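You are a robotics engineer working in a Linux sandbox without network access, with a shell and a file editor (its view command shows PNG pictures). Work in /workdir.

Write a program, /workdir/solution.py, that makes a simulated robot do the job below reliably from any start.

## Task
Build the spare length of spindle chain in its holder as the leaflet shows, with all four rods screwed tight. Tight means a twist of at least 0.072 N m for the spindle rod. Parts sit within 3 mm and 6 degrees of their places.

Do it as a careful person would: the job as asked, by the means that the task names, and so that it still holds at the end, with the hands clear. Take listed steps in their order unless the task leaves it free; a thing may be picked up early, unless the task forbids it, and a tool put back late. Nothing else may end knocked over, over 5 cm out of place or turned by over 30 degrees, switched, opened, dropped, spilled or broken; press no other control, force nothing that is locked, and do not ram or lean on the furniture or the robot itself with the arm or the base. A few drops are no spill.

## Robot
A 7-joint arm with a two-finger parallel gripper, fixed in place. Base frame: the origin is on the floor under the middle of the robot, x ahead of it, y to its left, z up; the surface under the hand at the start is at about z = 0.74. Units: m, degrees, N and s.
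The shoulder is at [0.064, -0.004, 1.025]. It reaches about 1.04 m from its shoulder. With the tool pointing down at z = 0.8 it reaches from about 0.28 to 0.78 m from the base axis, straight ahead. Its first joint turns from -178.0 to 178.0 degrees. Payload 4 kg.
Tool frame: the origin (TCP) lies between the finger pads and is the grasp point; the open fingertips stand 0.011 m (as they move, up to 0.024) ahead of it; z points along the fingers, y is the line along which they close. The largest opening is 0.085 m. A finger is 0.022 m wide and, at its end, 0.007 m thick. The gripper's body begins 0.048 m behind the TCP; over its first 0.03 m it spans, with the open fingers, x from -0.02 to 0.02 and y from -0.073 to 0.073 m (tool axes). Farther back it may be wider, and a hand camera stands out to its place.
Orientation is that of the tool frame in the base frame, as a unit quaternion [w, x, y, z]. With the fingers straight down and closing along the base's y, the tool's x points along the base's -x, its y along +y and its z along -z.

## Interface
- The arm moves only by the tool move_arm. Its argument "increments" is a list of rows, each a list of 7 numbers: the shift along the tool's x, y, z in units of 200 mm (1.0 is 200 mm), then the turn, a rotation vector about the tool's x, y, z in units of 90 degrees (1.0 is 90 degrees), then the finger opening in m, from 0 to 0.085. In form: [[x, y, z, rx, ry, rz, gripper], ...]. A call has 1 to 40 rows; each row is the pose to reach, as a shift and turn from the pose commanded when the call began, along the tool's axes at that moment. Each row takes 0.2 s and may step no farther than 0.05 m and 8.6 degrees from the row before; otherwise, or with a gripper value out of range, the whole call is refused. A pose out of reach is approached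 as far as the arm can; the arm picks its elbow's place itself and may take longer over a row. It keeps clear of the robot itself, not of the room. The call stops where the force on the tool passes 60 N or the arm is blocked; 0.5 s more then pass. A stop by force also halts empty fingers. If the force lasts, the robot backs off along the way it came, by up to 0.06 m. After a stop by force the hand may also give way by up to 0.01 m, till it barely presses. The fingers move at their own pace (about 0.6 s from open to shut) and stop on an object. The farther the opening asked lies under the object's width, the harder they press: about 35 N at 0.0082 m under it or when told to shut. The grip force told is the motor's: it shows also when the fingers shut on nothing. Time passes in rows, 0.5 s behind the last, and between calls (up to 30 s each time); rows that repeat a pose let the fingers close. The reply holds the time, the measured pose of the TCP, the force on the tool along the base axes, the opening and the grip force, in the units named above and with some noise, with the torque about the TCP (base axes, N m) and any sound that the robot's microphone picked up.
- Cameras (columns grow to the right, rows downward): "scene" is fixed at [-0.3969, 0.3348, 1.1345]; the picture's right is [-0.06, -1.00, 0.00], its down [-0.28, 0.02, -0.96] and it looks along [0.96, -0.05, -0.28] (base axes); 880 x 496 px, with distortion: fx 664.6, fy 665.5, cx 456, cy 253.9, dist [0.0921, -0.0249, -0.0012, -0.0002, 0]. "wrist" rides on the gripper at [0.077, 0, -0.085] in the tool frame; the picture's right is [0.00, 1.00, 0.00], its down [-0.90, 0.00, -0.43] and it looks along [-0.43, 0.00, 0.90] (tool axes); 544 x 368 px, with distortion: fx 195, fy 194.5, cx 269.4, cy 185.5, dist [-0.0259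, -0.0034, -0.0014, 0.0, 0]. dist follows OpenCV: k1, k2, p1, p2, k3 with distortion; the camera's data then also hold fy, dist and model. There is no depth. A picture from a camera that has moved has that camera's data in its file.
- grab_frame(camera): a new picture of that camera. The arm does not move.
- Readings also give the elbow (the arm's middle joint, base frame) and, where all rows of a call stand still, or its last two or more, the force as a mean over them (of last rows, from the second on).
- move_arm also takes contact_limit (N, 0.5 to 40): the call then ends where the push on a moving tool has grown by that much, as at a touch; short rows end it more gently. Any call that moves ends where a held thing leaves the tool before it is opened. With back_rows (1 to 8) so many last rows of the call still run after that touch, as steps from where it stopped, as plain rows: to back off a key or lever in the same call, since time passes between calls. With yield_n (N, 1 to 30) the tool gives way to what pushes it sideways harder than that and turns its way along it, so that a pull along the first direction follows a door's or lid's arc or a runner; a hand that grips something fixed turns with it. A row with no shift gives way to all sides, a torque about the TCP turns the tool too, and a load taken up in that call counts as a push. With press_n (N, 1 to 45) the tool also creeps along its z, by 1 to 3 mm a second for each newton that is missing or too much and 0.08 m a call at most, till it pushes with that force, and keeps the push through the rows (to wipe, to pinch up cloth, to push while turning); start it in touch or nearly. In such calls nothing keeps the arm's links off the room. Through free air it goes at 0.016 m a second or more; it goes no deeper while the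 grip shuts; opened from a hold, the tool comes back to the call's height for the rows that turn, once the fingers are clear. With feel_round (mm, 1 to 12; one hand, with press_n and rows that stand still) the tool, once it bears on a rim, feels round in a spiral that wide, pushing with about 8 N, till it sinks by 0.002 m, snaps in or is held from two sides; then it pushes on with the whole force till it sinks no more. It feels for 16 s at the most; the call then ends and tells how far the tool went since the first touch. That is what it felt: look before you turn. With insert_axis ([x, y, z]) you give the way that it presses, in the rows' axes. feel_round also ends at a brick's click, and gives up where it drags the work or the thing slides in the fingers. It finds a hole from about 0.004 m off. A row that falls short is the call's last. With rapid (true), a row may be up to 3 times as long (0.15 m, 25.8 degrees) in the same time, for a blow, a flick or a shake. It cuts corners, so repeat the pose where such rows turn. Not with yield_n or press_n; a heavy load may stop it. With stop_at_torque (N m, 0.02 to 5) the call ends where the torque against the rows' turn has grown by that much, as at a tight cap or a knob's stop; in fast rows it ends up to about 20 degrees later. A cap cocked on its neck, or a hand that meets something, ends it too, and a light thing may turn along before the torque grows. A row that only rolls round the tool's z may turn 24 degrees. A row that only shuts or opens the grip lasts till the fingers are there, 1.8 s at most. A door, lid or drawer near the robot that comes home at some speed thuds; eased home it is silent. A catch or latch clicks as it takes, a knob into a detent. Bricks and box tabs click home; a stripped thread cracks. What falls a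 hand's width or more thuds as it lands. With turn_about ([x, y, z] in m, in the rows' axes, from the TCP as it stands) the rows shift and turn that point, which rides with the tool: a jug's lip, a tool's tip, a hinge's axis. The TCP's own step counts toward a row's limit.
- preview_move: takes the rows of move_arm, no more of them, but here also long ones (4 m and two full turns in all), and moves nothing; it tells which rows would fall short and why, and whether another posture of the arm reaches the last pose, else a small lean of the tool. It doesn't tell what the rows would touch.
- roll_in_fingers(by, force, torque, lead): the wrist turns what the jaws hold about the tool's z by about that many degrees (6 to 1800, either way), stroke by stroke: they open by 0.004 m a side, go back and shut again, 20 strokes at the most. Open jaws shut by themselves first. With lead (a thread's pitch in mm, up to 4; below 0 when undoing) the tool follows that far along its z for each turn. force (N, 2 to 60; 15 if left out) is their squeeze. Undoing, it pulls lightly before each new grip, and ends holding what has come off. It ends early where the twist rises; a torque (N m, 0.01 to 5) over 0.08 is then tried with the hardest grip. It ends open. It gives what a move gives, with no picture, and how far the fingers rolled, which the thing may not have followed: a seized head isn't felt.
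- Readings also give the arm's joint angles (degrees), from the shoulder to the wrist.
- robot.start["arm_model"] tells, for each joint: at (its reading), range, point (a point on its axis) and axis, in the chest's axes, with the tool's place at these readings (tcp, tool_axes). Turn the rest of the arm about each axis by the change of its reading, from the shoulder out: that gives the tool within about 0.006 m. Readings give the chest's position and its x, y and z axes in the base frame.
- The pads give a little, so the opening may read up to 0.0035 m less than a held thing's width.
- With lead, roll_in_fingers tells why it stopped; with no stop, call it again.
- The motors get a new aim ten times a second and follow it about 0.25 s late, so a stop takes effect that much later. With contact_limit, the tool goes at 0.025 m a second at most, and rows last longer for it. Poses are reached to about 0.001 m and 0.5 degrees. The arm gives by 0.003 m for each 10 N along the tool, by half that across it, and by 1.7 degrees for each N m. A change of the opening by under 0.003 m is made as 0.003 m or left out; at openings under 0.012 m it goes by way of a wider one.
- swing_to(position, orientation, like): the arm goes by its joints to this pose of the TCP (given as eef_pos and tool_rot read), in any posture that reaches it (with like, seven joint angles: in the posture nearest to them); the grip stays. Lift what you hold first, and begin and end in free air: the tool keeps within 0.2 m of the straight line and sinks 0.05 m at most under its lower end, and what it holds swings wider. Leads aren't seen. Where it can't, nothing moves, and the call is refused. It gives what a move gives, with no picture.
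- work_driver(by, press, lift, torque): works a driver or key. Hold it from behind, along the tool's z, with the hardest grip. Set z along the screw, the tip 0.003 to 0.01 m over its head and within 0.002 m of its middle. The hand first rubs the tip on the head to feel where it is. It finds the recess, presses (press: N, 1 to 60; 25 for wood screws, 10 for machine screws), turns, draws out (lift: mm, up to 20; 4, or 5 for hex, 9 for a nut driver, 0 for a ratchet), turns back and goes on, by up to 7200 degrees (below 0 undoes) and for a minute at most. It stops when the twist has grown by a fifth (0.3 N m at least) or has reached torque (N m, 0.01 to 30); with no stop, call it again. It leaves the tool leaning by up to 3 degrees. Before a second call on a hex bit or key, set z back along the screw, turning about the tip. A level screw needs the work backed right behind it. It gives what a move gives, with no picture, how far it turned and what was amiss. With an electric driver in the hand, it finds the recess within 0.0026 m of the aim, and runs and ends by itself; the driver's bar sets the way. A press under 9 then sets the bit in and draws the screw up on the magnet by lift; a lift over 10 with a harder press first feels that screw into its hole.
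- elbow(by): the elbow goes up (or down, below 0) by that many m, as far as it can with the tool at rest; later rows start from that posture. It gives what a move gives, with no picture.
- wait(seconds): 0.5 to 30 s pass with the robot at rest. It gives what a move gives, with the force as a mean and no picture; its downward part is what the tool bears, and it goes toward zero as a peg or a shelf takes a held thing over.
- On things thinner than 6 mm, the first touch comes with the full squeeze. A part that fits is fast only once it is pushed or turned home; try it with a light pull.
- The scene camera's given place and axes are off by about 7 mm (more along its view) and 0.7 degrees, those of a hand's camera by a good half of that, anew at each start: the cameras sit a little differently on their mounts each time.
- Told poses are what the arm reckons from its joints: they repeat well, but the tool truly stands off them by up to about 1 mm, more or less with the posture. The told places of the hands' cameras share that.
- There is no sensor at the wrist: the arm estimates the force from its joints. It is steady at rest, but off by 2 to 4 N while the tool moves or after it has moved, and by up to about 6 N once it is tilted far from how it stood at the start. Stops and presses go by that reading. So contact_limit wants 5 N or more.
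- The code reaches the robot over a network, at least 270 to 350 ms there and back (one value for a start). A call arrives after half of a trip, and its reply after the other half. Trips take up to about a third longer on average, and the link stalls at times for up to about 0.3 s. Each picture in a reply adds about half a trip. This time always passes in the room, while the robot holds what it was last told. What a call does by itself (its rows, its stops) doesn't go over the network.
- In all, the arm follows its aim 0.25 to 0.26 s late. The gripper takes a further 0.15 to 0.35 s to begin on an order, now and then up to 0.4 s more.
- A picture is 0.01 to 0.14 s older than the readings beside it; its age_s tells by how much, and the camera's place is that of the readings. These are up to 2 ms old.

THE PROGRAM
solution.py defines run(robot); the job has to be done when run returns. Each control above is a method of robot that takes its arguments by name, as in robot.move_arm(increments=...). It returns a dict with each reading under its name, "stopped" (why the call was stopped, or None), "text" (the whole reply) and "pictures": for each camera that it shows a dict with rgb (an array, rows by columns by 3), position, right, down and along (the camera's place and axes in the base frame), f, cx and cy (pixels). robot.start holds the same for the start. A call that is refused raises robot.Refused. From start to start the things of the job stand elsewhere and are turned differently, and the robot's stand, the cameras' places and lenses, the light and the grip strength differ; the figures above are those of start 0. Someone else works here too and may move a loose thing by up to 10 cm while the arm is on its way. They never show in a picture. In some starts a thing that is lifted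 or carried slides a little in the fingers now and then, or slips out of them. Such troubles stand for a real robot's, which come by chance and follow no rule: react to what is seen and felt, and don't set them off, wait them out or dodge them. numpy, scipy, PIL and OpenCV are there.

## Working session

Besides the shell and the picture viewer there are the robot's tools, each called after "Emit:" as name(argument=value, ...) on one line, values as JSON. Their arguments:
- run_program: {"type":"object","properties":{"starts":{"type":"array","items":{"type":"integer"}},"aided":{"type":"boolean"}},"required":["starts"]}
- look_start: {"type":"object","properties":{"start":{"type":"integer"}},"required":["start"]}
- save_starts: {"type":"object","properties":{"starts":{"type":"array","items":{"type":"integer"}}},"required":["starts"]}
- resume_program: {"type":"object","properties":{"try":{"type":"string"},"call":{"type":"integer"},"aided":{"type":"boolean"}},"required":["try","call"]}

Start 0 reads:
time_s: 0.0
eef_pos: [0.3326, 0.3174, 1.0624]
tool_rot: [0.0, 0.0, 1.0, 0.0]
ft_force: [0.0, 0.0, 0.0]
torque: [0.0, 0.0, 0.0]
opening: 0.0851
finger_force: 0.0
joint angles: [48.3, 15.1, -1.2, 85.7, 0.3, 79.1, 130.6]
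elbow: [0.1371, 0.078, 1.4309]
chest position: [0.0001, -0.0, 1.0248]
chest axes: [[1.0, 0.0, 0.0], [0.0, 1.0, 0.0], [0.0, 0.0, 1.0]]
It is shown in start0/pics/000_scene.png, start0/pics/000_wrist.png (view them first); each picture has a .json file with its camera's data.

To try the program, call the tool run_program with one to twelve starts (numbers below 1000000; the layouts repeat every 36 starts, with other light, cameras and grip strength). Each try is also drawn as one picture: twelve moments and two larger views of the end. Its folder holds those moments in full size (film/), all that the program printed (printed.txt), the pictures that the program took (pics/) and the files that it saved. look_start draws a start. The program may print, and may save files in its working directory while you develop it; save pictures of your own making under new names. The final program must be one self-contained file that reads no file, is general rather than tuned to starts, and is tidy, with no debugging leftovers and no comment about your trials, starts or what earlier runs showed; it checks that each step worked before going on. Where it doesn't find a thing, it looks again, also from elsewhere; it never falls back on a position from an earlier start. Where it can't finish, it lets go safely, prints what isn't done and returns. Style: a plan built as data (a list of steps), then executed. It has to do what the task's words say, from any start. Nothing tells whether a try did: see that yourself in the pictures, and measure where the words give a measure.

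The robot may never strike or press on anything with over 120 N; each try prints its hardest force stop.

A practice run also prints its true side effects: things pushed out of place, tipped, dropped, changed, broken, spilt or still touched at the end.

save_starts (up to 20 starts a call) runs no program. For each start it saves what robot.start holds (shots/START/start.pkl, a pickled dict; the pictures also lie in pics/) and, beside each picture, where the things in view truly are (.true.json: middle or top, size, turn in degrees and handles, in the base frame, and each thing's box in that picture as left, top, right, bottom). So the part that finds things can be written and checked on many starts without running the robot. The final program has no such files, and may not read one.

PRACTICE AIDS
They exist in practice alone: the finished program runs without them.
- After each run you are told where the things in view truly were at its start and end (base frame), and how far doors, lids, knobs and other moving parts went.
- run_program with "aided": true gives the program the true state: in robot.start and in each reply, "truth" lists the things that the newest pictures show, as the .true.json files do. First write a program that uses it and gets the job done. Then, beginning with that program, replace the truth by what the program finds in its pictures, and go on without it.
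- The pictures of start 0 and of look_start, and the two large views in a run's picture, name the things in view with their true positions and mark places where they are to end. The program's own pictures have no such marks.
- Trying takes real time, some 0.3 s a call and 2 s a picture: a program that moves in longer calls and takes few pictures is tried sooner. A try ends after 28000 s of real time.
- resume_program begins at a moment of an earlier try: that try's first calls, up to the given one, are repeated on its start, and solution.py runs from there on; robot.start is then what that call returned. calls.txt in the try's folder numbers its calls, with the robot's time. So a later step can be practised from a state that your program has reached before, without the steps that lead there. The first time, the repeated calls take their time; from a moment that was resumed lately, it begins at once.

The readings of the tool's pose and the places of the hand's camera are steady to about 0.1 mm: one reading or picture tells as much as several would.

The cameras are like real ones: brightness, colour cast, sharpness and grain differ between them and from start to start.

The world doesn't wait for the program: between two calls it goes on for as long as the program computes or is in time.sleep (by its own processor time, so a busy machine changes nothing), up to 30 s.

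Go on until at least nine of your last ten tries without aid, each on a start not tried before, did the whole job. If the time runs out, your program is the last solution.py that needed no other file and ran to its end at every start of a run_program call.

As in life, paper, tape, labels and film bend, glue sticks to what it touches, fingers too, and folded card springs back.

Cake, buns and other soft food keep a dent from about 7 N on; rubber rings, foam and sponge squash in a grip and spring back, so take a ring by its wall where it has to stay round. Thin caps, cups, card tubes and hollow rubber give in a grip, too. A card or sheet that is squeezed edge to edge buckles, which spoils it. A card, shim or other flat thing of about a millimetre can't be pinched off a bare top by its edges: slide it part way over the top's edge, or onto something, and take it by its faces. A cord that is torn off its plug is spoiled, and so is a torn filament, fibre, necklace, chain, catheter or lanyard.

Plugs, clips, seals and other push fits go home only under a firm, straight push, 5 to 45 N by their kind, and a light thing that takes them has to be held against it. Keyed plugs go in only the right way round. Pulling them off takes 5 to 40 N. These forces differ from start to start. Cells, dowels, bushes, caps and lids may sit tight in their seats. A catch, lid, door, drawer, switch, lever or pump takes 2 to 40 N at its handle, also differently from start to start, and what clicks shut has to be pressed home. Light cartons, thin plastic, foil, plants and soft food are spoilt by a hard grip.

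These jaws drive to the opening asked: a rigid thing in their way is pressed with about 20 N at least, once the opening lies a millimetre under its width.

```bash
cd /workdir; ls -laR . | head -50; cat start0/pics/*.json; nproc; free -g; python3 -c "import sys,numpy,scipy,cv2;print(sys.version,numpy.__version__,scipy.__version__,cv2.__version__)"
```

```text
.:
total 16
drwxr-xr-x  4 agent agent 4096 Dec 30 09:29 .
drwxr-xr-x 22 root  root  4096 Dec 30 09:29 ..
drwxr-xr-x  2 agent agent 4096 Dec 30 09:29 pics
drwxr-xr-x  3 agent agent 4096 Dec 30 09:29 start0

./pics:
total 8
drwxr-xr-x 2 agent agent 4096 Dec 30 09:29 .
drwxr-xr-x 4 agent agent 4096 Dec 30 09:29 ..

./start0:
total 12
drwxr-xr-x 3 agent agent 4096 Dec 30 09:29 .
drwxr-xr-x 4 agent agent 4096 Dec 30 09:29 ..
drwxr-xr-x 2 agent agent 4096 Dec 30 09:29 pics

./start0/pics:
total 860
drwxr-xr-x 2 agent agent   4096 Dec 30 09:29 .
drwxr-xr-x 3 agent agent   4096 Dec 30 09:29 ..
-rw-r--r-- 1 agent agent    279 Jan  1  1970 000_scene.json
-rw-r--r-- 1 agent agent 573812 Jan  1  1970 000_scene.png
-rw-r--r-- 1 agent agent    265 Jan  1  1970 000_wrist.json
-rw-r--r-- 1 agent agent 285372 Jan  1  1970 000_wrist.png
{"position": [-0.3969, 0.3348, 1.1345], "right": [-0.0552, -0.9985, 0.0], "down": [-0.2772, 0.0153, -0.9607], "along": [0.9592, -0.053, -0.2777], "f": 664.6, "cx": 456.0, "cy": 253.9, "fy": 665.5, "dist": [0.0921, -0.0249, -0.0012, -0.0002, 0], "model": "radial", "age_s": 0.066}{"position": [0.2556, 0.3171, 1.1473], "right": [0.0001, 1.0, -0.0], "down": [0.9032, -0.0, 0.4292], "along": [0.4292, -0.0, -0.9032], "f": 195.0, "cx": 269.4, "cy": 185.5, "fy": 194.5, "dist": [-0.0259, -0.0034, -0.0014, 0.0, 0], "model": "radial", "age_s": 0.035}2
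               total        used        free      shared  buff/cache   available
Mem:               3           0           3           0           0           3
Swap:              0           0           0
3.13.15 (main, Aug  5 2026, 12:25:43) [GCC 15.3.0] 2.3.5 1.16.1 4.12.0
```

View /workdir/start0/pics/000_scene.png

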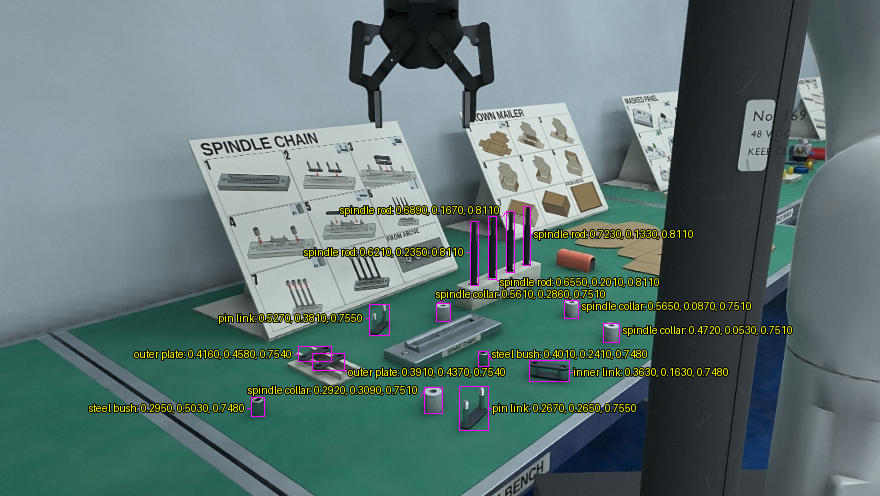

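View /workdir/start0/pics/000_wrist.png

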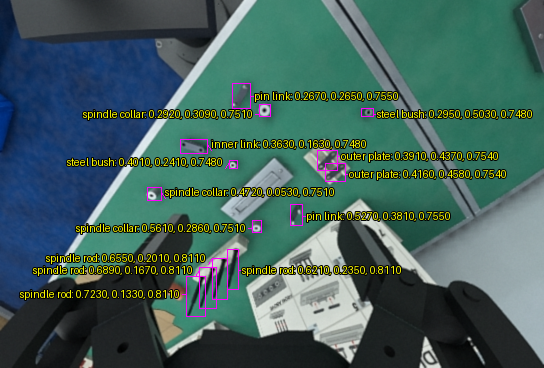

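Emit:
save_starts(starts=[0,1,2,3,4,5,6,7,8,9,10,11,12,13,14,15,16,17,18,19])

```text
shots/0: start.pkl, pics/000_scene.true.json, pics/000_wrist.true.json
shots/1: start.pkl, pics/000_scene.true.json, pics/000_wrist.true.json
shots/2: start.pkl, pics/000_scene.true.json, pics/000_wrist.true.json
shots/3: start.pkl, pics/000_scene.true.json, pics/000_wrist.true.json
shots/4: start.pkl, pics/000_scene.true.json, pics/000_wrist.true.json
shots/5: start.pkl, pics/000_scene.true.json, pics/000_wrist.true.json
shots/6: start.pkl, pics/000_scene.true.json, pics/000_wrist.true.json
shots/7: start.pkl, pics/000_scene.true.json, pics/000_wrist.true.json
shots/8: start.pkl, pics/000_scene.true.json, pics/000_wrist.true.json
shots/9: start.pkl, pics/000_scene.true.json, pics/000_wrist.true.json
shots/10: start.pkl, pics/000_scene.true.json, pics/000_wrist.true.json
shots/11: start.pkl, pics/000_scene.true.json, pics/000_wrist.true.json
shots/12: start.pkl, pics/000_scene.true.json, pics/000_wrist.true.json
shots/13: start.pkl, pics/000_scene.true.json, pics/000_wrist.true.json
shots/14: start.pkl, pics/000_scene.true.json, pics/000_wrist.true.json
shots/15: start.pkl, pics/000_scene.true.json, pics/000_wrist.true.json
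shots/16: start.pkl, pics/000_scene.true.json, pics/000_wrist.true.json
shots/17: start.pkl, pics/000_scene.true.json, pics/000_wrist.true.json
shots/18: start.pkl, pics/000_scene.true.json, pics/000_wrist.true.json
shots/19: start.pkl, pics/000_scene.true.json, pics/000_wrist.true.json
```

```bash
cd /workdir; ls -R shots | head -30; cat shots/0/pics/*scene*.true.json; echo; pip list 2>/dev/null
```

```text
shots:
0
1
10
11
12
13
14
15
16
17
18
19
2
3
4
5
6
7
8
9

shots/0:
pics
start.pkl

shots/0/pics:
000_scene.json
000_scene.png
000_scene.true.json
{"time_s": 0.0, "things": [{"name": "inner link", "centre": [0.363, 0.163, 0.748], "size": [0.049, 0.014, 0.017], "yaw": -109.0, "tilt": 0, "foot_top_z": [0.74, 0.757], "box": [529, 360, 569, 381]}, {"name": "pin link", "centre": [0.527, 0.381, 0.755], "size": [0.049, 0.014, 0.031], "yaw": -20.0, "tilt": 0, "foot_top_z": [0.74, 0.771], "box": [369, 304, 389, 335]}, {"name": "steel bush", "centre": [0.401, 0.241, 0.748], "size": [0.013, 0.013, 0.017], "yaw": 59.0, "tilt": 0, "foot_top_z": [0.74, 0.757], "box": [478, 351, 488, 366]}, {"name": "outer plate", "centre": [0.391, 0.437, 0.754], "size": [0.049, 0.014, 0.003], "yaw": -39.0, "tilt": 0, "foot_top_z": [0.753, 0.756], "box": [312, 353, 344, 370]}, {"name": "pin link", "centre": [0.267, 0.265, 0.755], "size": [0.049, 0.014, 0.031], "yaw": 146.0, "tilt": 0, "foot_top_z": [0.74, 0.771], "box": [459, 386, 488, 430]}, {"name": "steel bush", "centre": [0.295, 0.503, 0.748], "size": [0.013, 0.013, 0.017], "yaw": 70.0, "tilt": 0, "foot_top_z": [0.74, 0.757], "box": [251, 397, 264, 416]}, {"name": "outer plate", "centre": [0.416, 0.458, 0.754], "size": [0.049, 0.014, 0.003], "yaw": -45.0, "tilt": 0, "foot_top_z": [0.753, 0.756], "box": [298, 346, 331, 361]}, {"name": "spindle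 collar", "centre": [0.292, 0.309, 0.751], "size": [0.02, 0.02, 0.022], "yaw": 141.0, "tilt": 0, "foot_top_z": [0.74, 0.762], "box": [424, 387, 442, 413]}, {"name": "spindle collar", "centre": [0.565, 0.087, 0.751], "size": [0.02, 0.02, 0.022], "yaw": 139.0, "tilt": 0, "foot_top_z": [0.74, 0.762], "box": [564, 300, 578, 318]}, {"name": "spindle collar", "centre": [0.472, 0.053, 0.751], "size": [0.02, 0.02, 0.022], "yaw": 48.0, "tilt": 0, "foot_top_z": [0.74, 0.762], "box": [603, 323, 619, 342]}, {"name": "spindle collar", "centre": [0.561, 0.286, 0.751], "size": [0.02, 0.02, 0.022], "yaw": -3.0, "tilt": 0, "foot_top_z": [0.74, 0.762], "box": [436, 303, 450, 321]}, {"name": "spindle rod", "centre": [0.621, 0.235, 0.811], "size": [0.014, 0.014, 0.133], "yaw": 135.0, "tilt": 0, "foot_top_z": [0.745, 0.878], "box": [470, 221, 478, 285]}, {"name": "spindle rod", "centre": [0.655, 0.201, 0.811], "size": [0.014, 0.014, 0.133], "yaw": 135.0, "tilt": 0, "foot_top_z": [0.745, 0.878], "box": [488, 216, 496, 279]}, {"name": "spindle rod", "centre": [0.689, 0.167, 0.811], "size": [0.014, 0.014, 0.133], "yaw": 135.0, "tilt": 0, "foot_top_z": [0.745, 0.878], "box": [506, 211, 514, 272]}, {"name": "spindle rod", "centre": [0.723, 0.133, 0.811], "size": [0.014, 0.014, 0.133], "yaw": 135.0, "tilt": 0, "foot_top_z": [0.745, 0.878], "box": [523, 206, 530, 265]}]}
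```

```bash
cd /workdir; cat shots/0/pics/*wrist*.true.json | head -c 600; echo; python3 -c "
import pickle,numpy as np
s=pickle.load(open('shots/0/start.pkl','rb'))
for k,v in s.items():
    if k=='pictures':
        for c,p in v.items():
            print(c,{a:(b.shape if a=='rgb' else b) for a,b in p.items()})
    else: print(k,v)
"
python3 -c "
import pickle,numpy as np,cv2
ims=[]
for i in range(20):
    s=pickle.load(open(f'shots/{i}/start.pkl','rb'))
    print(i,s['eef_pos'],s['tool_rot'],s['pictures']['scene']['position'],s['pictures']['scene']['rgb'].shape,s['pictures']['wrist']['rgb'].shape,s['pictures']['wrist']['f'],s['pictures']['scene']['f'])
    ims.append(s['pictures'])
for k in range(2):
    cv2.imwrite(f'pics/scenes{k}.png',np.vstack([np.hstack([ims[k*6+r*2+c]['scene']['rgb'] for c in range(2)]) for r in range(3)])[...,::-1])
cv2.imwrite(f'pics/wrists.png',np.vstack([np.hstack([ims[r*3+c]['wrist']['rgb'] for c in range(3)]) for r in range(4)])[...,::-1])
im=ims[0]['scene']['rgb'][110:350,180:470]
cv2.imwrite('pics/leaf0.png',cv2.resize(im,None,fx=5,fy=5,interpolation=cv2.INTER_CUBIC)[...,::-1])
"
```

```text
{"time_s": 0.0, "things": [{"name": "inner link", "centre": [0.363, 0.163, 0.748], "size": [0.049, 0.014, 0.017], "yaw": -109.0, "tilt": 0, "foot_top_z": [0.74, 0.757], "box": [180, 139, 207, 153]}, {"name": "pin link", "centre": [0.527, 0.381, 0.755], "size": [0.049, 0.014, 0.031], "yaw": -20.0, "tilt": 0, "foot_top_z": [0.74, 0.771], "box": [290, 204, 302, 225]}, {"name": "steel bush", "centre": [0.401, 0.241, 0.748], "size": [0.013, 0.013, 0.017], "yaw": 59.0, "tilt": 0, "foot_top_z": [0.74, 0.757], "box": [229, 160, 237, 168]}, {"name": "outer plate", "centre": [0.391, 0.437, 0.754], "size
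stopped None
text time_s: 0.0
eef_pos: [0.3326, 0.3174, 1.0624]
tool_rot: [0.0, 0.0, 1.0, 0.0]
ft_force: [0.0, 0.0, 0.0]
torque: [0.0, 0.0, 0.0]
opening: 0.0851
finger_force: 0.0
joint angles: [48.3, 15.1, -1.2, 85.7, 0.3, 79.1, 130.6]
elbow: [0.1371, 0.078, 1.4309]
chest position: [0.0001, -0.0, 1.0248]
chest axes: [[1.0, 0.0, 0.0], [0.0, 1.0, 0.0], [0.0, 0.0, 1.0]]
time_s 0.0
eef_pos [0.3326, 0.3174, 1.0624]
tool_rot [0.0, 0.0, 1.0, 0.0]
ft_force [0.0, 0.0, 0.0]
torque [0.0, 0.0, 0.0]
opening 0.0851
finger_force 0.0
joint angles [48.3, 15.1, -1.2, 85.7, 0.3, 79.1, 130.6]
elbow [0.1371, 0.078, 1.4309]
chest position [0.0001, -0.0, 1.0248]
chest axes [[1.0, 0.0, 0.0], [0.0, 1.0, 0.0], [0.0, 0.0, 1.0]]
scene {'position': array([-0.3969,  0.3348,  1.1345]), 'right': array([-0.0552, -0.9985,  0.    ]), 'down': array([-0.2772,  0.0153, -0.9607]), 'along': array([ 0.9592, -0.053 , -0.2777]), 'f': 664.6, 'cx': 456.0, 'cy': 253.9, 'fy': 665.5, 'dist': array([ 0.0921, -0.0249, -0.0012, -0.0002,  0.    ]), 'model': 'radial', 'age_s': 0.066, 'rgb': (496, 880, 3)}
wrist {'position': array([0.2556, 0.3171, 1.1473]), 'right': array([ 1.e-04,  1.e+00, -0.e+00]), 'down': array([ 0.9032, -0.    ,  0.4292]), 'along': array([ 0.4292, -0.    , -0.9032]), 'f': 195.0, 'cx': 269.4, 'cy': 185.5, 'fy': 194.5, 'dist': array([-0.0259, -0.0034, -0.0014,  0.    ,  0.    ]), 'model': 'radial', 'age_s': 0.035, 'rgb': (368, 544, 3)}
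arm_model {'at': [48.26, 15.14, -1.16, 85.73, 0.28, 79.11, 130.56], 'range': [[-175.0, 175.0], [-126.0, 126.0], [-175.0, 175.0], [2.0, 145.0], [-175.0, 175.0], [-117.0, 117.0], [-175.0, 175.0]], 'point': [[0.06, 0.0, -0.1284], [0.064, -0.0036, 0.0], [0.1053, 0.0332, 0.2031], [0.1371, 0.0783, 0.4062], [0.2654, 0.2379, 0.367], [0.3329, 0.3171, 0.347], [0.3327, 0.3173, 0.1795]], 'axis': [[0.0, 0.0, 1.0], [-0.7461, 0.6658, 0.0], [-0.1738, -0.1948, -0.9653], [-0.759, 0.6511, 0.0053], [-0.6387, -0.746, 0.1884], [-0.7596, 0.6504, 0.0004], [0.0, -0.0006, 1.0]], 'slides': [False, False, False, False, False, False, False], 'tcp': [0.3327, 0.3174, 0.0375], 'tool_axes': [[-1.0, 0.0002, 0.0], [0.0002, 1.0, 0.0006], [0.0, 0.0006, -1.0]]}
0 [0.3326, 0.3174, 1.0624] [0.0, 0.0, 1.0, 0.0] [-0.3969  0.3348  1.1345] (496, 880, 3) (368, 544, 3) 195.0 664.6
1 [0.3415, 0.2451, 1.0728] [0.0, 0.0, 1.0, 0.0] [-0.244   0.5534  1.0588] (496, 880, 3) (368, 544, 3) 195.0 657.1
2 [0.3442, -0.306, 1.0491] [0.001, -0.001, 1.0, 0.0] [ 0.1927 -0.8374  1.1915] (496, 880, 3) (368, 544, 3) 195.0 602.3
3 [0.4593, 0.022, 1.0782] [0.0, 0.001, 1.0, -0.001] [-0.3212  0.3159  1.1443] (496, 880, 3) (368, 544, 3) 195.0 664.6
4 [0.4806, 0.2535, 1.0694] [0.0, 0.0, 1.0, 0.0] [-0.1183  0.9675  1.1061] (496, 880, 3) (368, 544, 3) 195.0 664.6
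5 [0.3575, 0.2465, 1.017] [0.0, -0.001, 1.0, 0.0] [-0.4785  0.4639  1.1207] (496, 880, 3) (368, 544, 3) 195.0 662.9
6 [0.3226, 0.3111, 1.0486] [0.0, -0.001, 1.0, -0.002] [ 0.8296 -0.473   1.1012] (496, 880, 3) (368, 544, 3) 195.0 664.6
7 [0.3032, 0.346, 1.0605] [0.0, 0.0, 1.0, 0.0] [-0.4035  0.5452  1.0442] (496, 880, 3) (368, 544, 3) 195.0 664.6
8 [0.3428, -0.2906, 0.9894] [0.0, 0.0, 1.0, 0.0] [-0.5799 -0.5338  1.1899] (496, 880, 3) (368, 544, 3) 195.0 664.6
9 [0.4417, 0.1285, 1.0352] [0.0, 0.0, 1.0, 0.0] [ 0.6705 -0.4668  1.2097] (496, 880, 3) (368, 544, 3) 195.0 664.6
10 [0.3686, 0.2744, 1.0166] [0.0, 0.0, 1.0, -0.001] [-0.3147  0.5979  1.1651] (496, 880, 3) (368, 544, 3) 195.0 631.3
11 [0.0957, 0.4497, 1.022] [0.001, 0.001, 1.0, 0.0] [-0.4011  0.342   1.1612] (496, 880, 3) (368, 544, 3) 195.0 664.6
12 [0.4598, 0.0384, 1.0582] [0.0, 0.0, 1.0, -0.002] [-0.2735  0.8435  1.1698] (496, 880, 3) (368, 544, 3) 195.0 664.6
13 [0.4517, 0.0648, 1.0747] [0.001, 0.0, 1.0, -0.001] [-0.293   0.3934  1.222 ] (496, 880, 3) (368, 544, 3) 195.0 664.6
14 [0.1622, 0.4736, 1.0099] [0.0, 0.0, 1.0, 0.0] [-0.4319  0.5609  1.0721] (496, 880, 3) (368, 544, 3) 195.0 664.6
15 [0.2723, 0.4085, 1.0244] [-0.001, 0.001, 1.0, 0.001] [-0.3835  0.4844  1.0686] (496, 880, 3) (368, 544, 3) 195.0 664.6
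16 [0.1492, 0.4223, 1.0771] [0.0, 0.0, 1.0, 0.0] [ 0.6601 -0.5245  1.1291] (496, 880, 3) (368, 544, 3) 195.0 664.6
17 [0.3712, 0.2713, 1.0247] [0.0, 0.0, 1.0, 0.0] [-0.2536  0.372   1.2331] (496, 880, 3) (368, 544, 3) 195.0 664.6
18 [0.4273, 0.1716, 1.0092] [0.0, 0.002, 1.0, 0.0] [ 0.5715 -0.4478  1.2206] (496, 880, 3) (368, 544, 3) 195.0 664.6
19 [0.316, 0.3343, 0.9942] [0.0, 0.0, 1.0, 0.0] [-0.2456  0.5613  1.1565] (496, 880, 3) (368, 544, 3) 195.0 576.5
```

View /workdir/pics/scenes0.png

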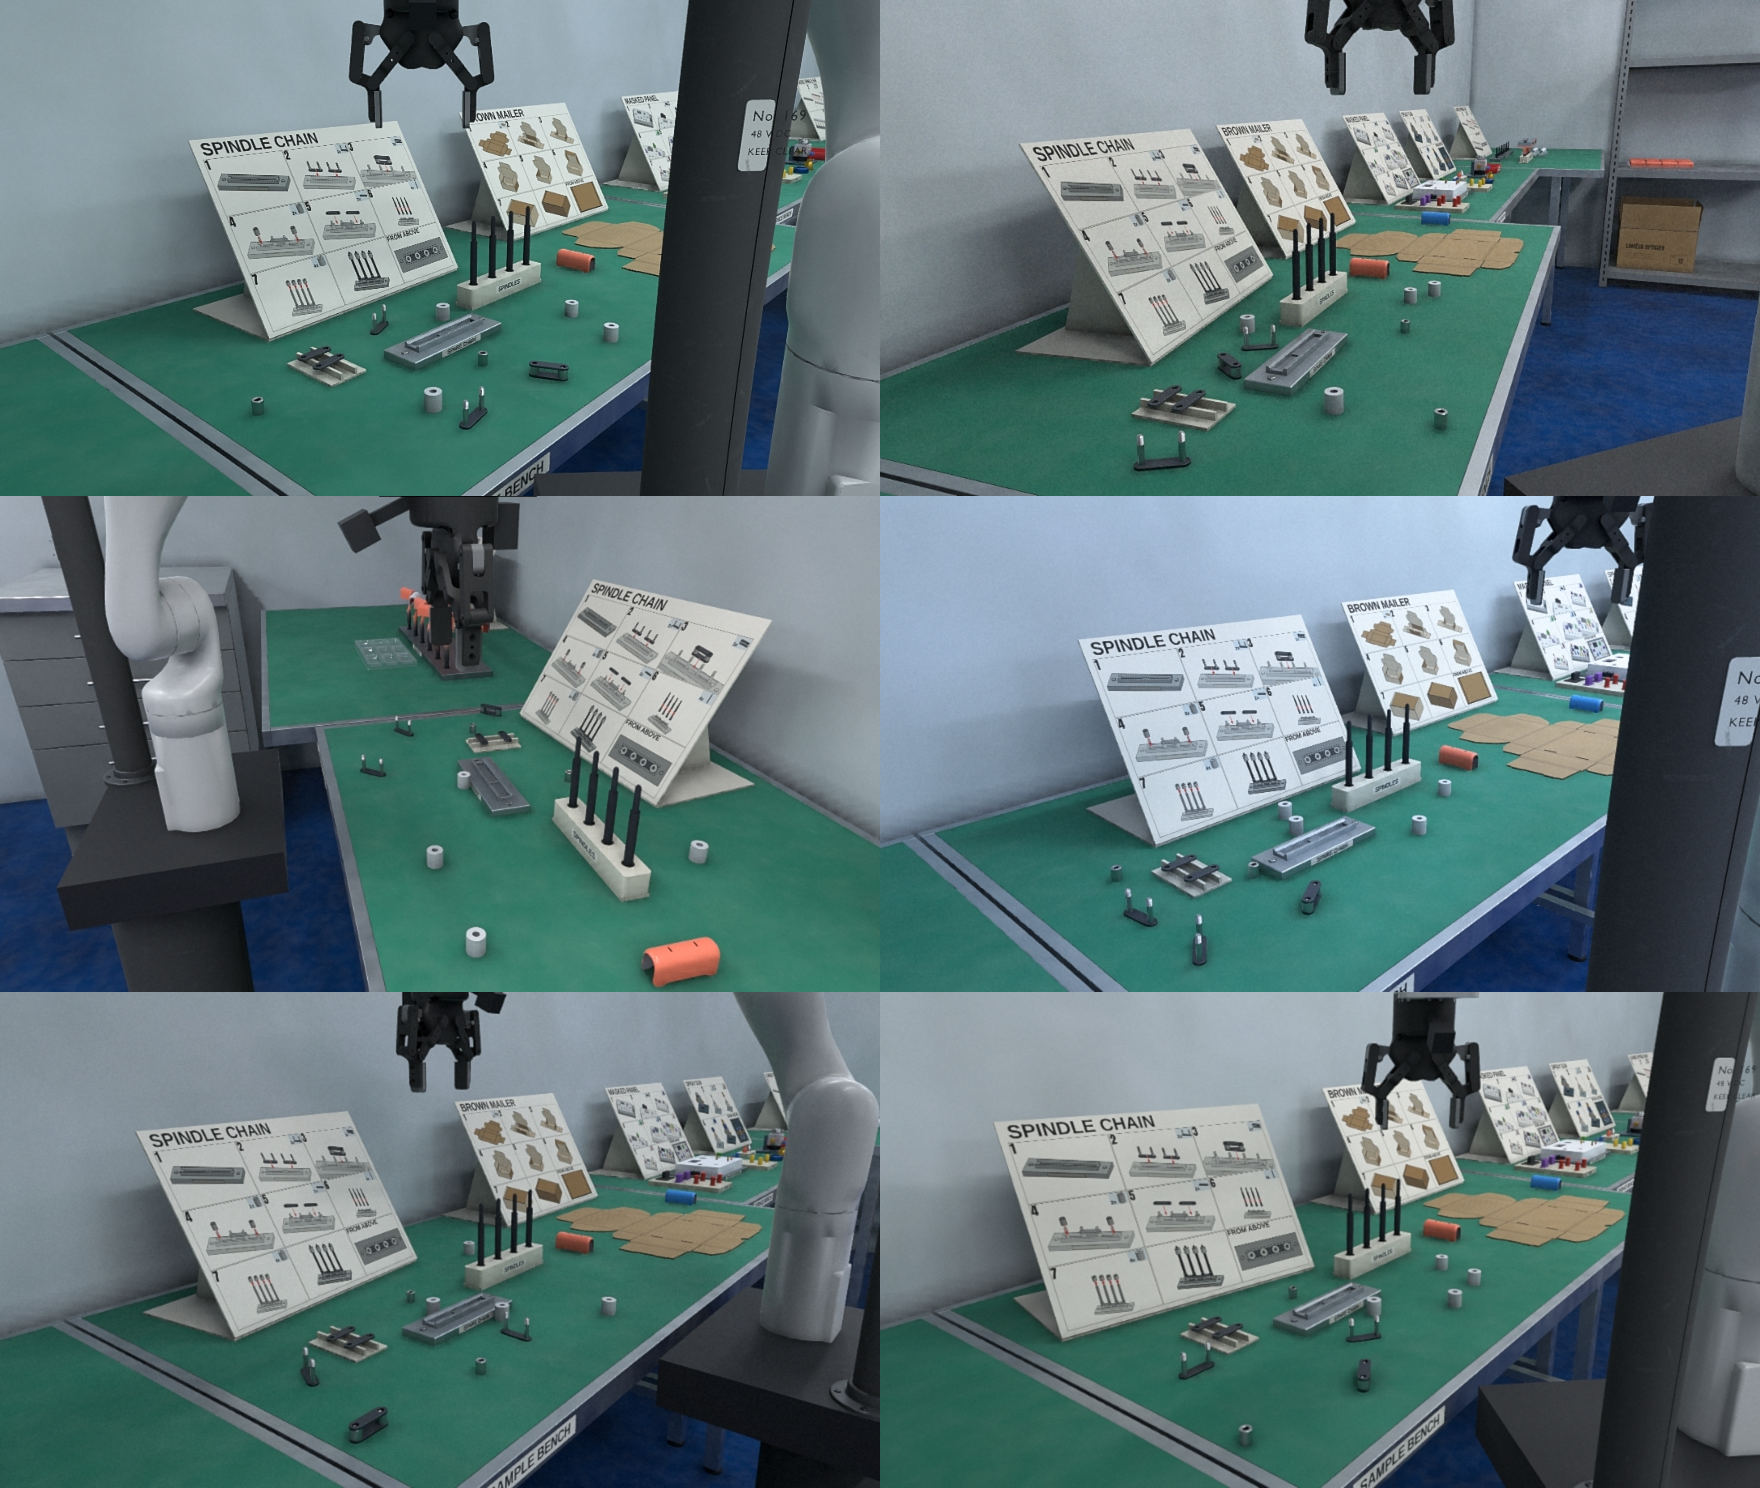

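View /workdir/pics/wrists.png

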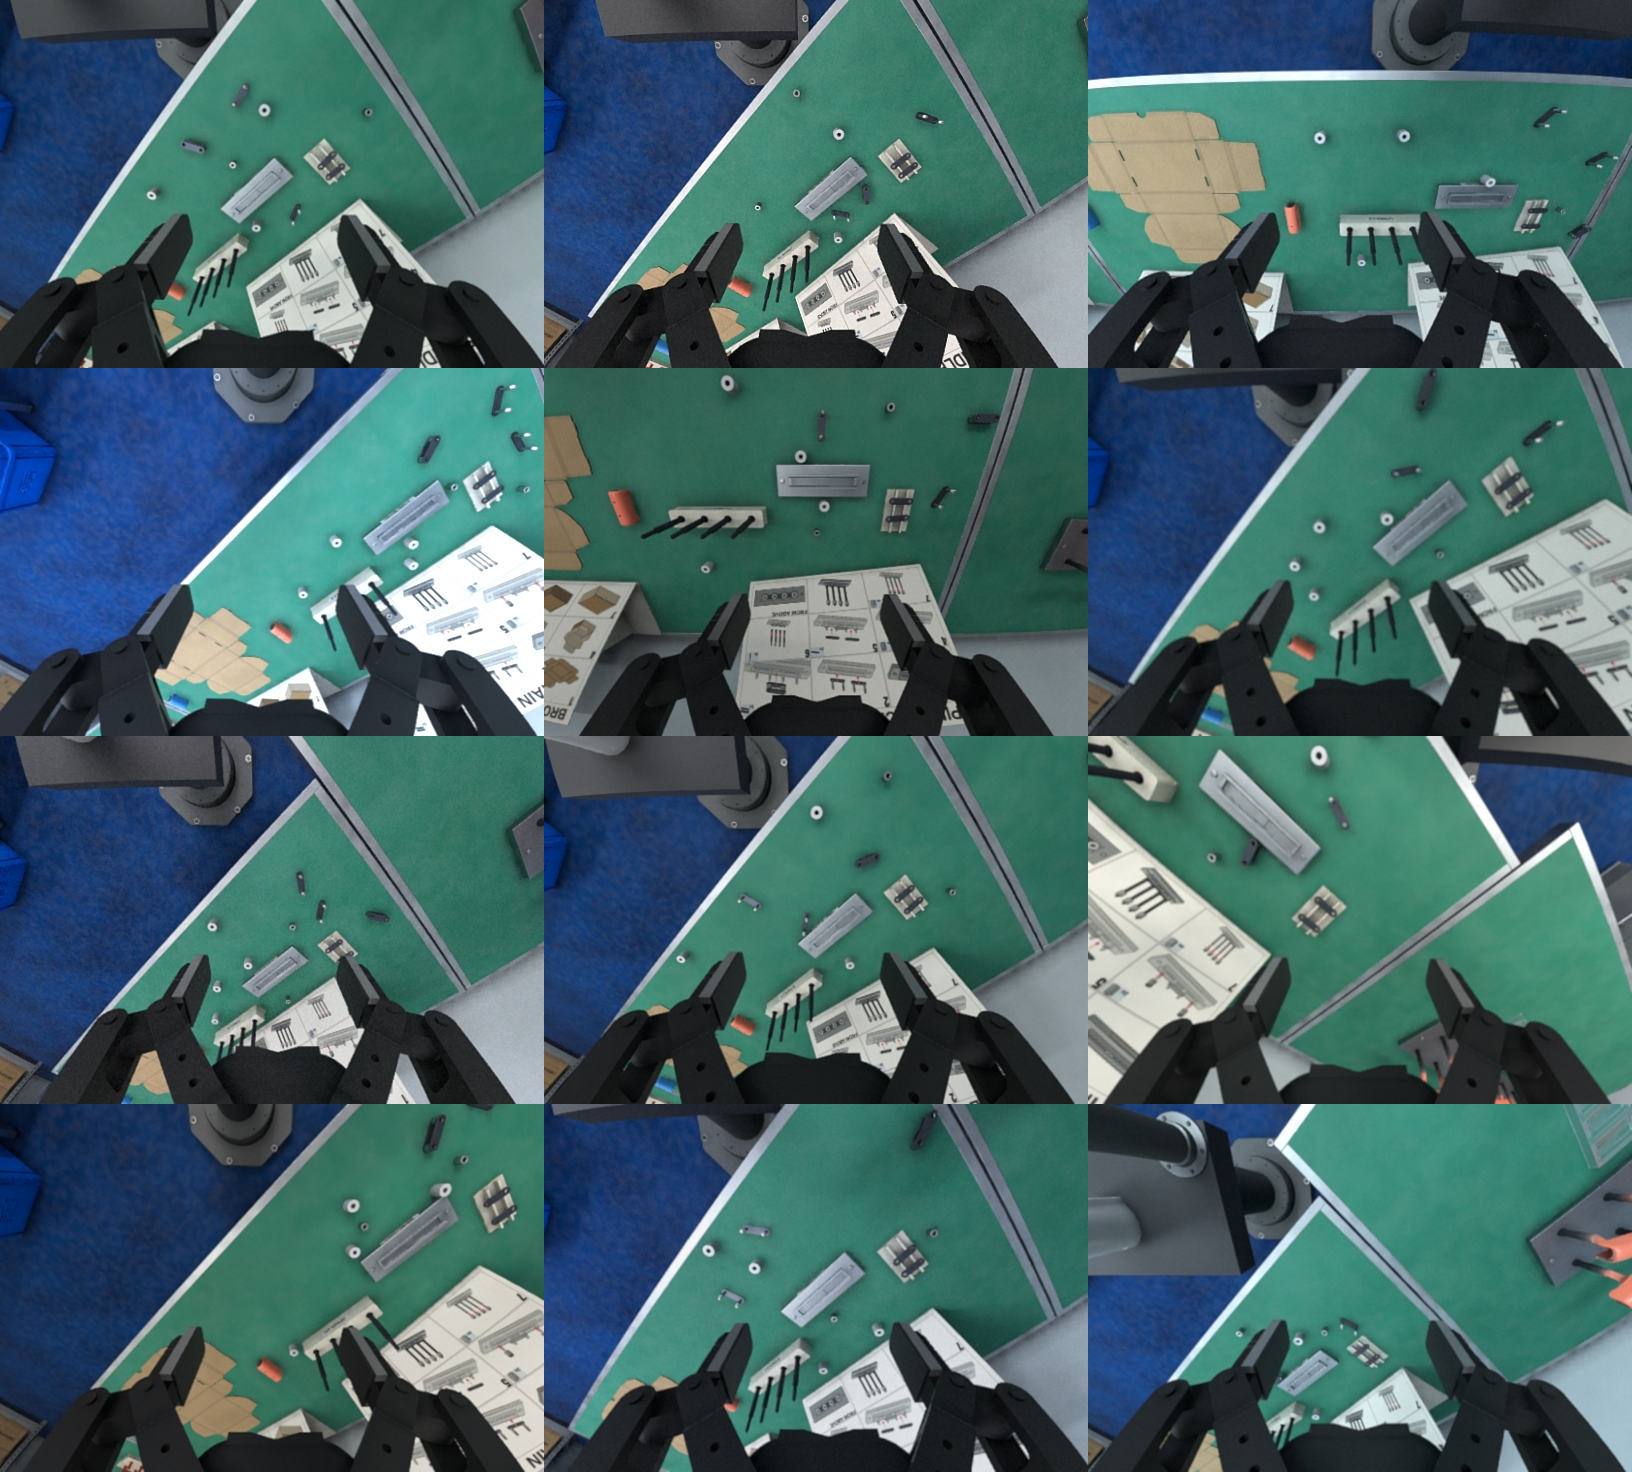

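View /workdir/pics/leaf0.png

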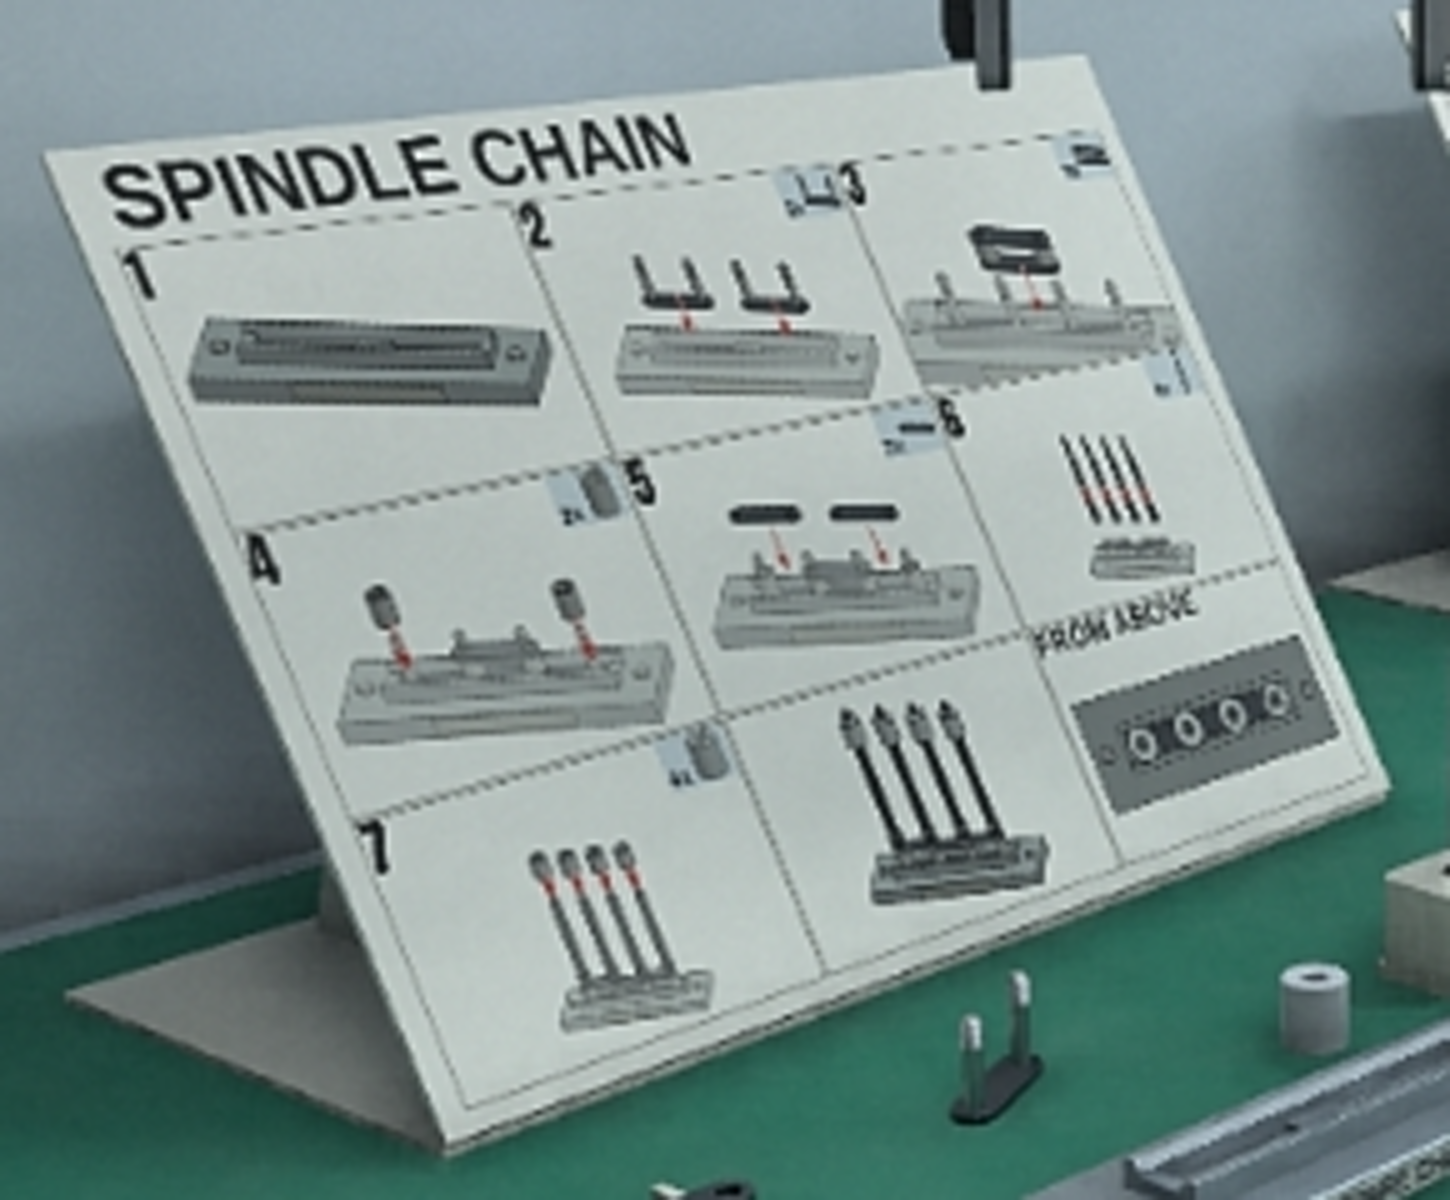

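Emit:
save_starts(starts=[20,21,22,23,24,25,26,27,28,29,30,31,32,33,34,35])

```text
shots/20: start.pkl, pics/000_scene.true.json, pics/000_wrist.true.json
shots/21: start.pkl, pics/000_scene.true.json, pics/000_wrist.true.json
shots/22: start.pkl, pics/000_scene.true.json, pics/000_wrist.true.json
shots/23: start.pkl, pics/000_scene.true.json, pics/000_wrist.true.json
shots/24: start.pkl, pics/000_scene.true.json, pics/000_wrist.true.json
shots/25: start.pkl, pics/000_scene.true.json, pics/000_wrist.true.json
shots/26: start.pkl, pics/000_scene.true.json, pics/000_wrist.true.json
shots/27: start.pkl, pics/000_scene.true.json, pics/000_wrist.true.json
shots/28: start.pkl, pics/000_scene.true.json, pics/000_wrist.true.json
shots/29: start.pkl, pics/000_scene.true.json, pics/000_wrist.true.json
shots/30: start.pkl, pics/000_scene.true.json, pics/000_wrist.true.json
shots/31: start.pkl, pics/000_scene.true.json, pics/000_wrist.true.json
shots/32: start.pkl, pics/000_scene.true.json, pics/000_wrist.true.json
shots/33: start.pkl, pics/000_scene.true.json, pics/000_wrist.true.json
shots/34: start.pkl, pics/000_scene.true.json, pics/000_wrist.true.json
shots/35: start.pkl, pics/000_scene.true.json, pics/000_wrist.true.json
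```

```bash
cd /workdir; cat > tools_layout.py <<'E'
import json,pickle,numpy as np
for i in range(36):
    th={}
    for c in ('scene','wrist'):
        for t in json.load(open(f'shots/{i}/pics/000_{c}.true.json'))['things']:
            th[(t['name'],tuple(t['centre']))]=t
    th=list(th.values())
    s=pickle.load(open(f'shots/{i}/start.pkl','rb'))
    rods=[t for t in th if t['name']=='spindle rod']
    names={}
    for t in th: names[t['name']]=names.get(t['name'],0)+1
    rc=np.mean([t['centre'] for t in rods],0)
    print(i,len(th),'rack',rc.round(3),rods[0]['yaw'],'r=%.2f'%np.hypot(*rc[:2]),'rmin %.2f rmax %.2f'%(min(np.hypot(*t['centre'][:2]) for t in th),max(np.hypot(*t['centre'][:2]) for t in th)),'eef',s['eef_pos'],'z',min(t['foot_top_z'][0] for t in th),'chest',s['chest position'],[n for n in names if n not in('inner link','pin link','steel bush','outer plate','spindle collar','spindle rod')], set((t['name'][:3],tuple(t['size'])) for t in th)==set([('inn',(.049,.014,.017)),('pin',(.049,.014,.031)),('ste',(.013,.013,.017)),('out',(.049,.014,.003)),('spi',(.02,.02,.022)),('spi',(.014,.014,.133))]), max(t['tilt'] for t in th))
E
python3 tools_layout.py
```

```text
0 15 rack [0.672 0.184 0.811] 135.0 r=0.70 rmin 0.38 rmax 0.74 eef [0.3326, 0.3174, 1.0624] z 0.74 chest [0.0001, -0.0, 1.0248] [] True 0
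1 15 rack [0.672 0.184 0.811] 135.0 r=0.70 rmin 0.34 rmax 0.74 eef [0.3415, 0.2451, 1.0728] z 0.74 chest [-0.0, 0.0001, 1.0247] [] True 0
2 16 rack [ 0.555 -0.245  0.811] 90.0 r=0.61 rmin 0.32 rmax 0.73 eef [0.3442, -0.306, 1.0491] z 0.74 chest [-0.0001, -0.0002, 1.0247] ['sample cover'] False 0
3 15 rack [0.707 0.219 0.811] 135.0 r=0.74 rmin 0.49 rmax 0.78 eef [0.4593, 0.022, 1.0782] z 0.74 chest [-0.0, -0.0001, 1.0247] [] True 0
4 16 rack [0.505 0.055 0.811] 90.0 r=0.51 rmin 0.30 rmax 0.81 eef [0.4806, 0.2535, 1.0694] z 0.74 chest [0.0, -0.0002, 1.0247] ['leaflet'] False 0
5 16 rack [0.601 0.255 0.811] 135.0 r=0.65 rmin 0.39 rmax 0.80 eef [0.3575, 0.2465, 1.017] z 0.74 chest [-0.0001, -0.0001, 1.0247] ['leaflet'] False 0
6 15 rack [0.778 0.219 0.811] 135.0 r=0.81 rmin 0.47 rmax 0.85 eef [0.3226, 0.3111, 1.0486] z 0.74 chest [0.0001, 0.0001, 1.0248] [] True 0
7 15 rack [0.636 0.29  0.811] 135.0 r=0.70 rmin 0.40 rmax 0.73 eef [0.3032, 0.346, 1.0605] z 0.74 chest [0.0002, -0.0, 1.0248] [] True 0
8 16 rack [ 0.148 -0.636  0.811] 45.0 r=0.65 rmin 0.31 rmax 0.79 eef [0.3428, -0.2906, 0.9894] z 0.74 chest [-0.0001, 0.0, 1.0249] ['leaflet'] False 0
9 16 rack [0.636 0.29  0.811] 135.0 r=0.70 rmin 0.46 rmax 0.82 eef [0.4417, 0.1285, 1.0352] z 0.74 chest [-0.0, -0.0, 1.025] ['sample cover'] False 0
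10 16 rack [0.672 0.184 0.811] 135.0 r=0.70 rmin 0.39 rmax 0.86 eef [0.3686, 0.2744, 1.0166] z 0.74 chest [0.0001, 0.0001, 1.0248] ['leaflet'] False 0
11 16 rack [0.636 0.219 0.811] 135.0 r=0.67 rmin 0.35 rmax 0.82 eef [0.0957, 0.4497, 1.022] z 0.74 chest [0.0, -0.0001, 1.025] ['good cover'] False 0Traceback (most recent call last):
  File "/workdir/tools_layout.py", line 13, in <module>
    print(i,len(th),'rack',rc.round(3),rods[0]['yaw'],'r=%.2f'%np.hypot(*rc[:2]),'rmin %.2f rmax %.2f'%(min(np.hypot(*t['centre'][:2]) for t in th),max(np.hypot(*t['centre'][:2]) for t in th)),'eef',s['eef_pos'],'z',min(t['foot_top_z'][0] for t in th),'chest',s['chest position'],[n for n in names if n not in('inner link','pin link','steel bush','outer plate','spindle collar','spindle rod')], set((t['name'][:3],tuple(t['size'])) for t in th)==set([('inn',(.049,.014,.017)),('pin',(.049,.014,.031)),('ste',(.013,.013,.017)),('out',(.049,.014,.003)),('spi',(.02,.02,.022)),('spi',(.014,.014,.133))]), max(t['tilt'] for t in th))
                                                                                                                                                                                                                        ~~~^^^^^^^^^^^^^^^^^^^^^^^^^^^^^^^^
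  File "/workdir/tools_layout.py", line 13, in <genexpr>
    print(i,len(th),'rack',rc.round(3),rods[0]['yaw'],'r=%.2f'%np.hypot(*rc[:2]),'rmin %.2f rmax %.2f'%(min(np.hypot(*t['centre'][:2]) for t in th),max(np.hypot(*t['centre'][:2]) for t in th)),'eef',s['eef_pos'],'z',min(t['foot_top_z'][0] for t in th),'chest',s['chest position'],[n for n in names if n not in('inner link','pin link','steel bush','outer plate','spindle collar','spindle rod')], set((t['name'][:3],tuple(t['size'])) for t in th)==set([('inn',(.049,.014,.017)),('pin',(.049,.014,.031)),('ste',(.013,.013,.017)),('out',(.049,.014,.003)),('spi',(.02,.02,.022)),('spi',(.014,.014,.133))]), max(t['tilt'] for t in th))
                                                                                                                                                                                                                            ~^^^^^^^^^^^^^^
KeyError: 'foot_top_z'
```

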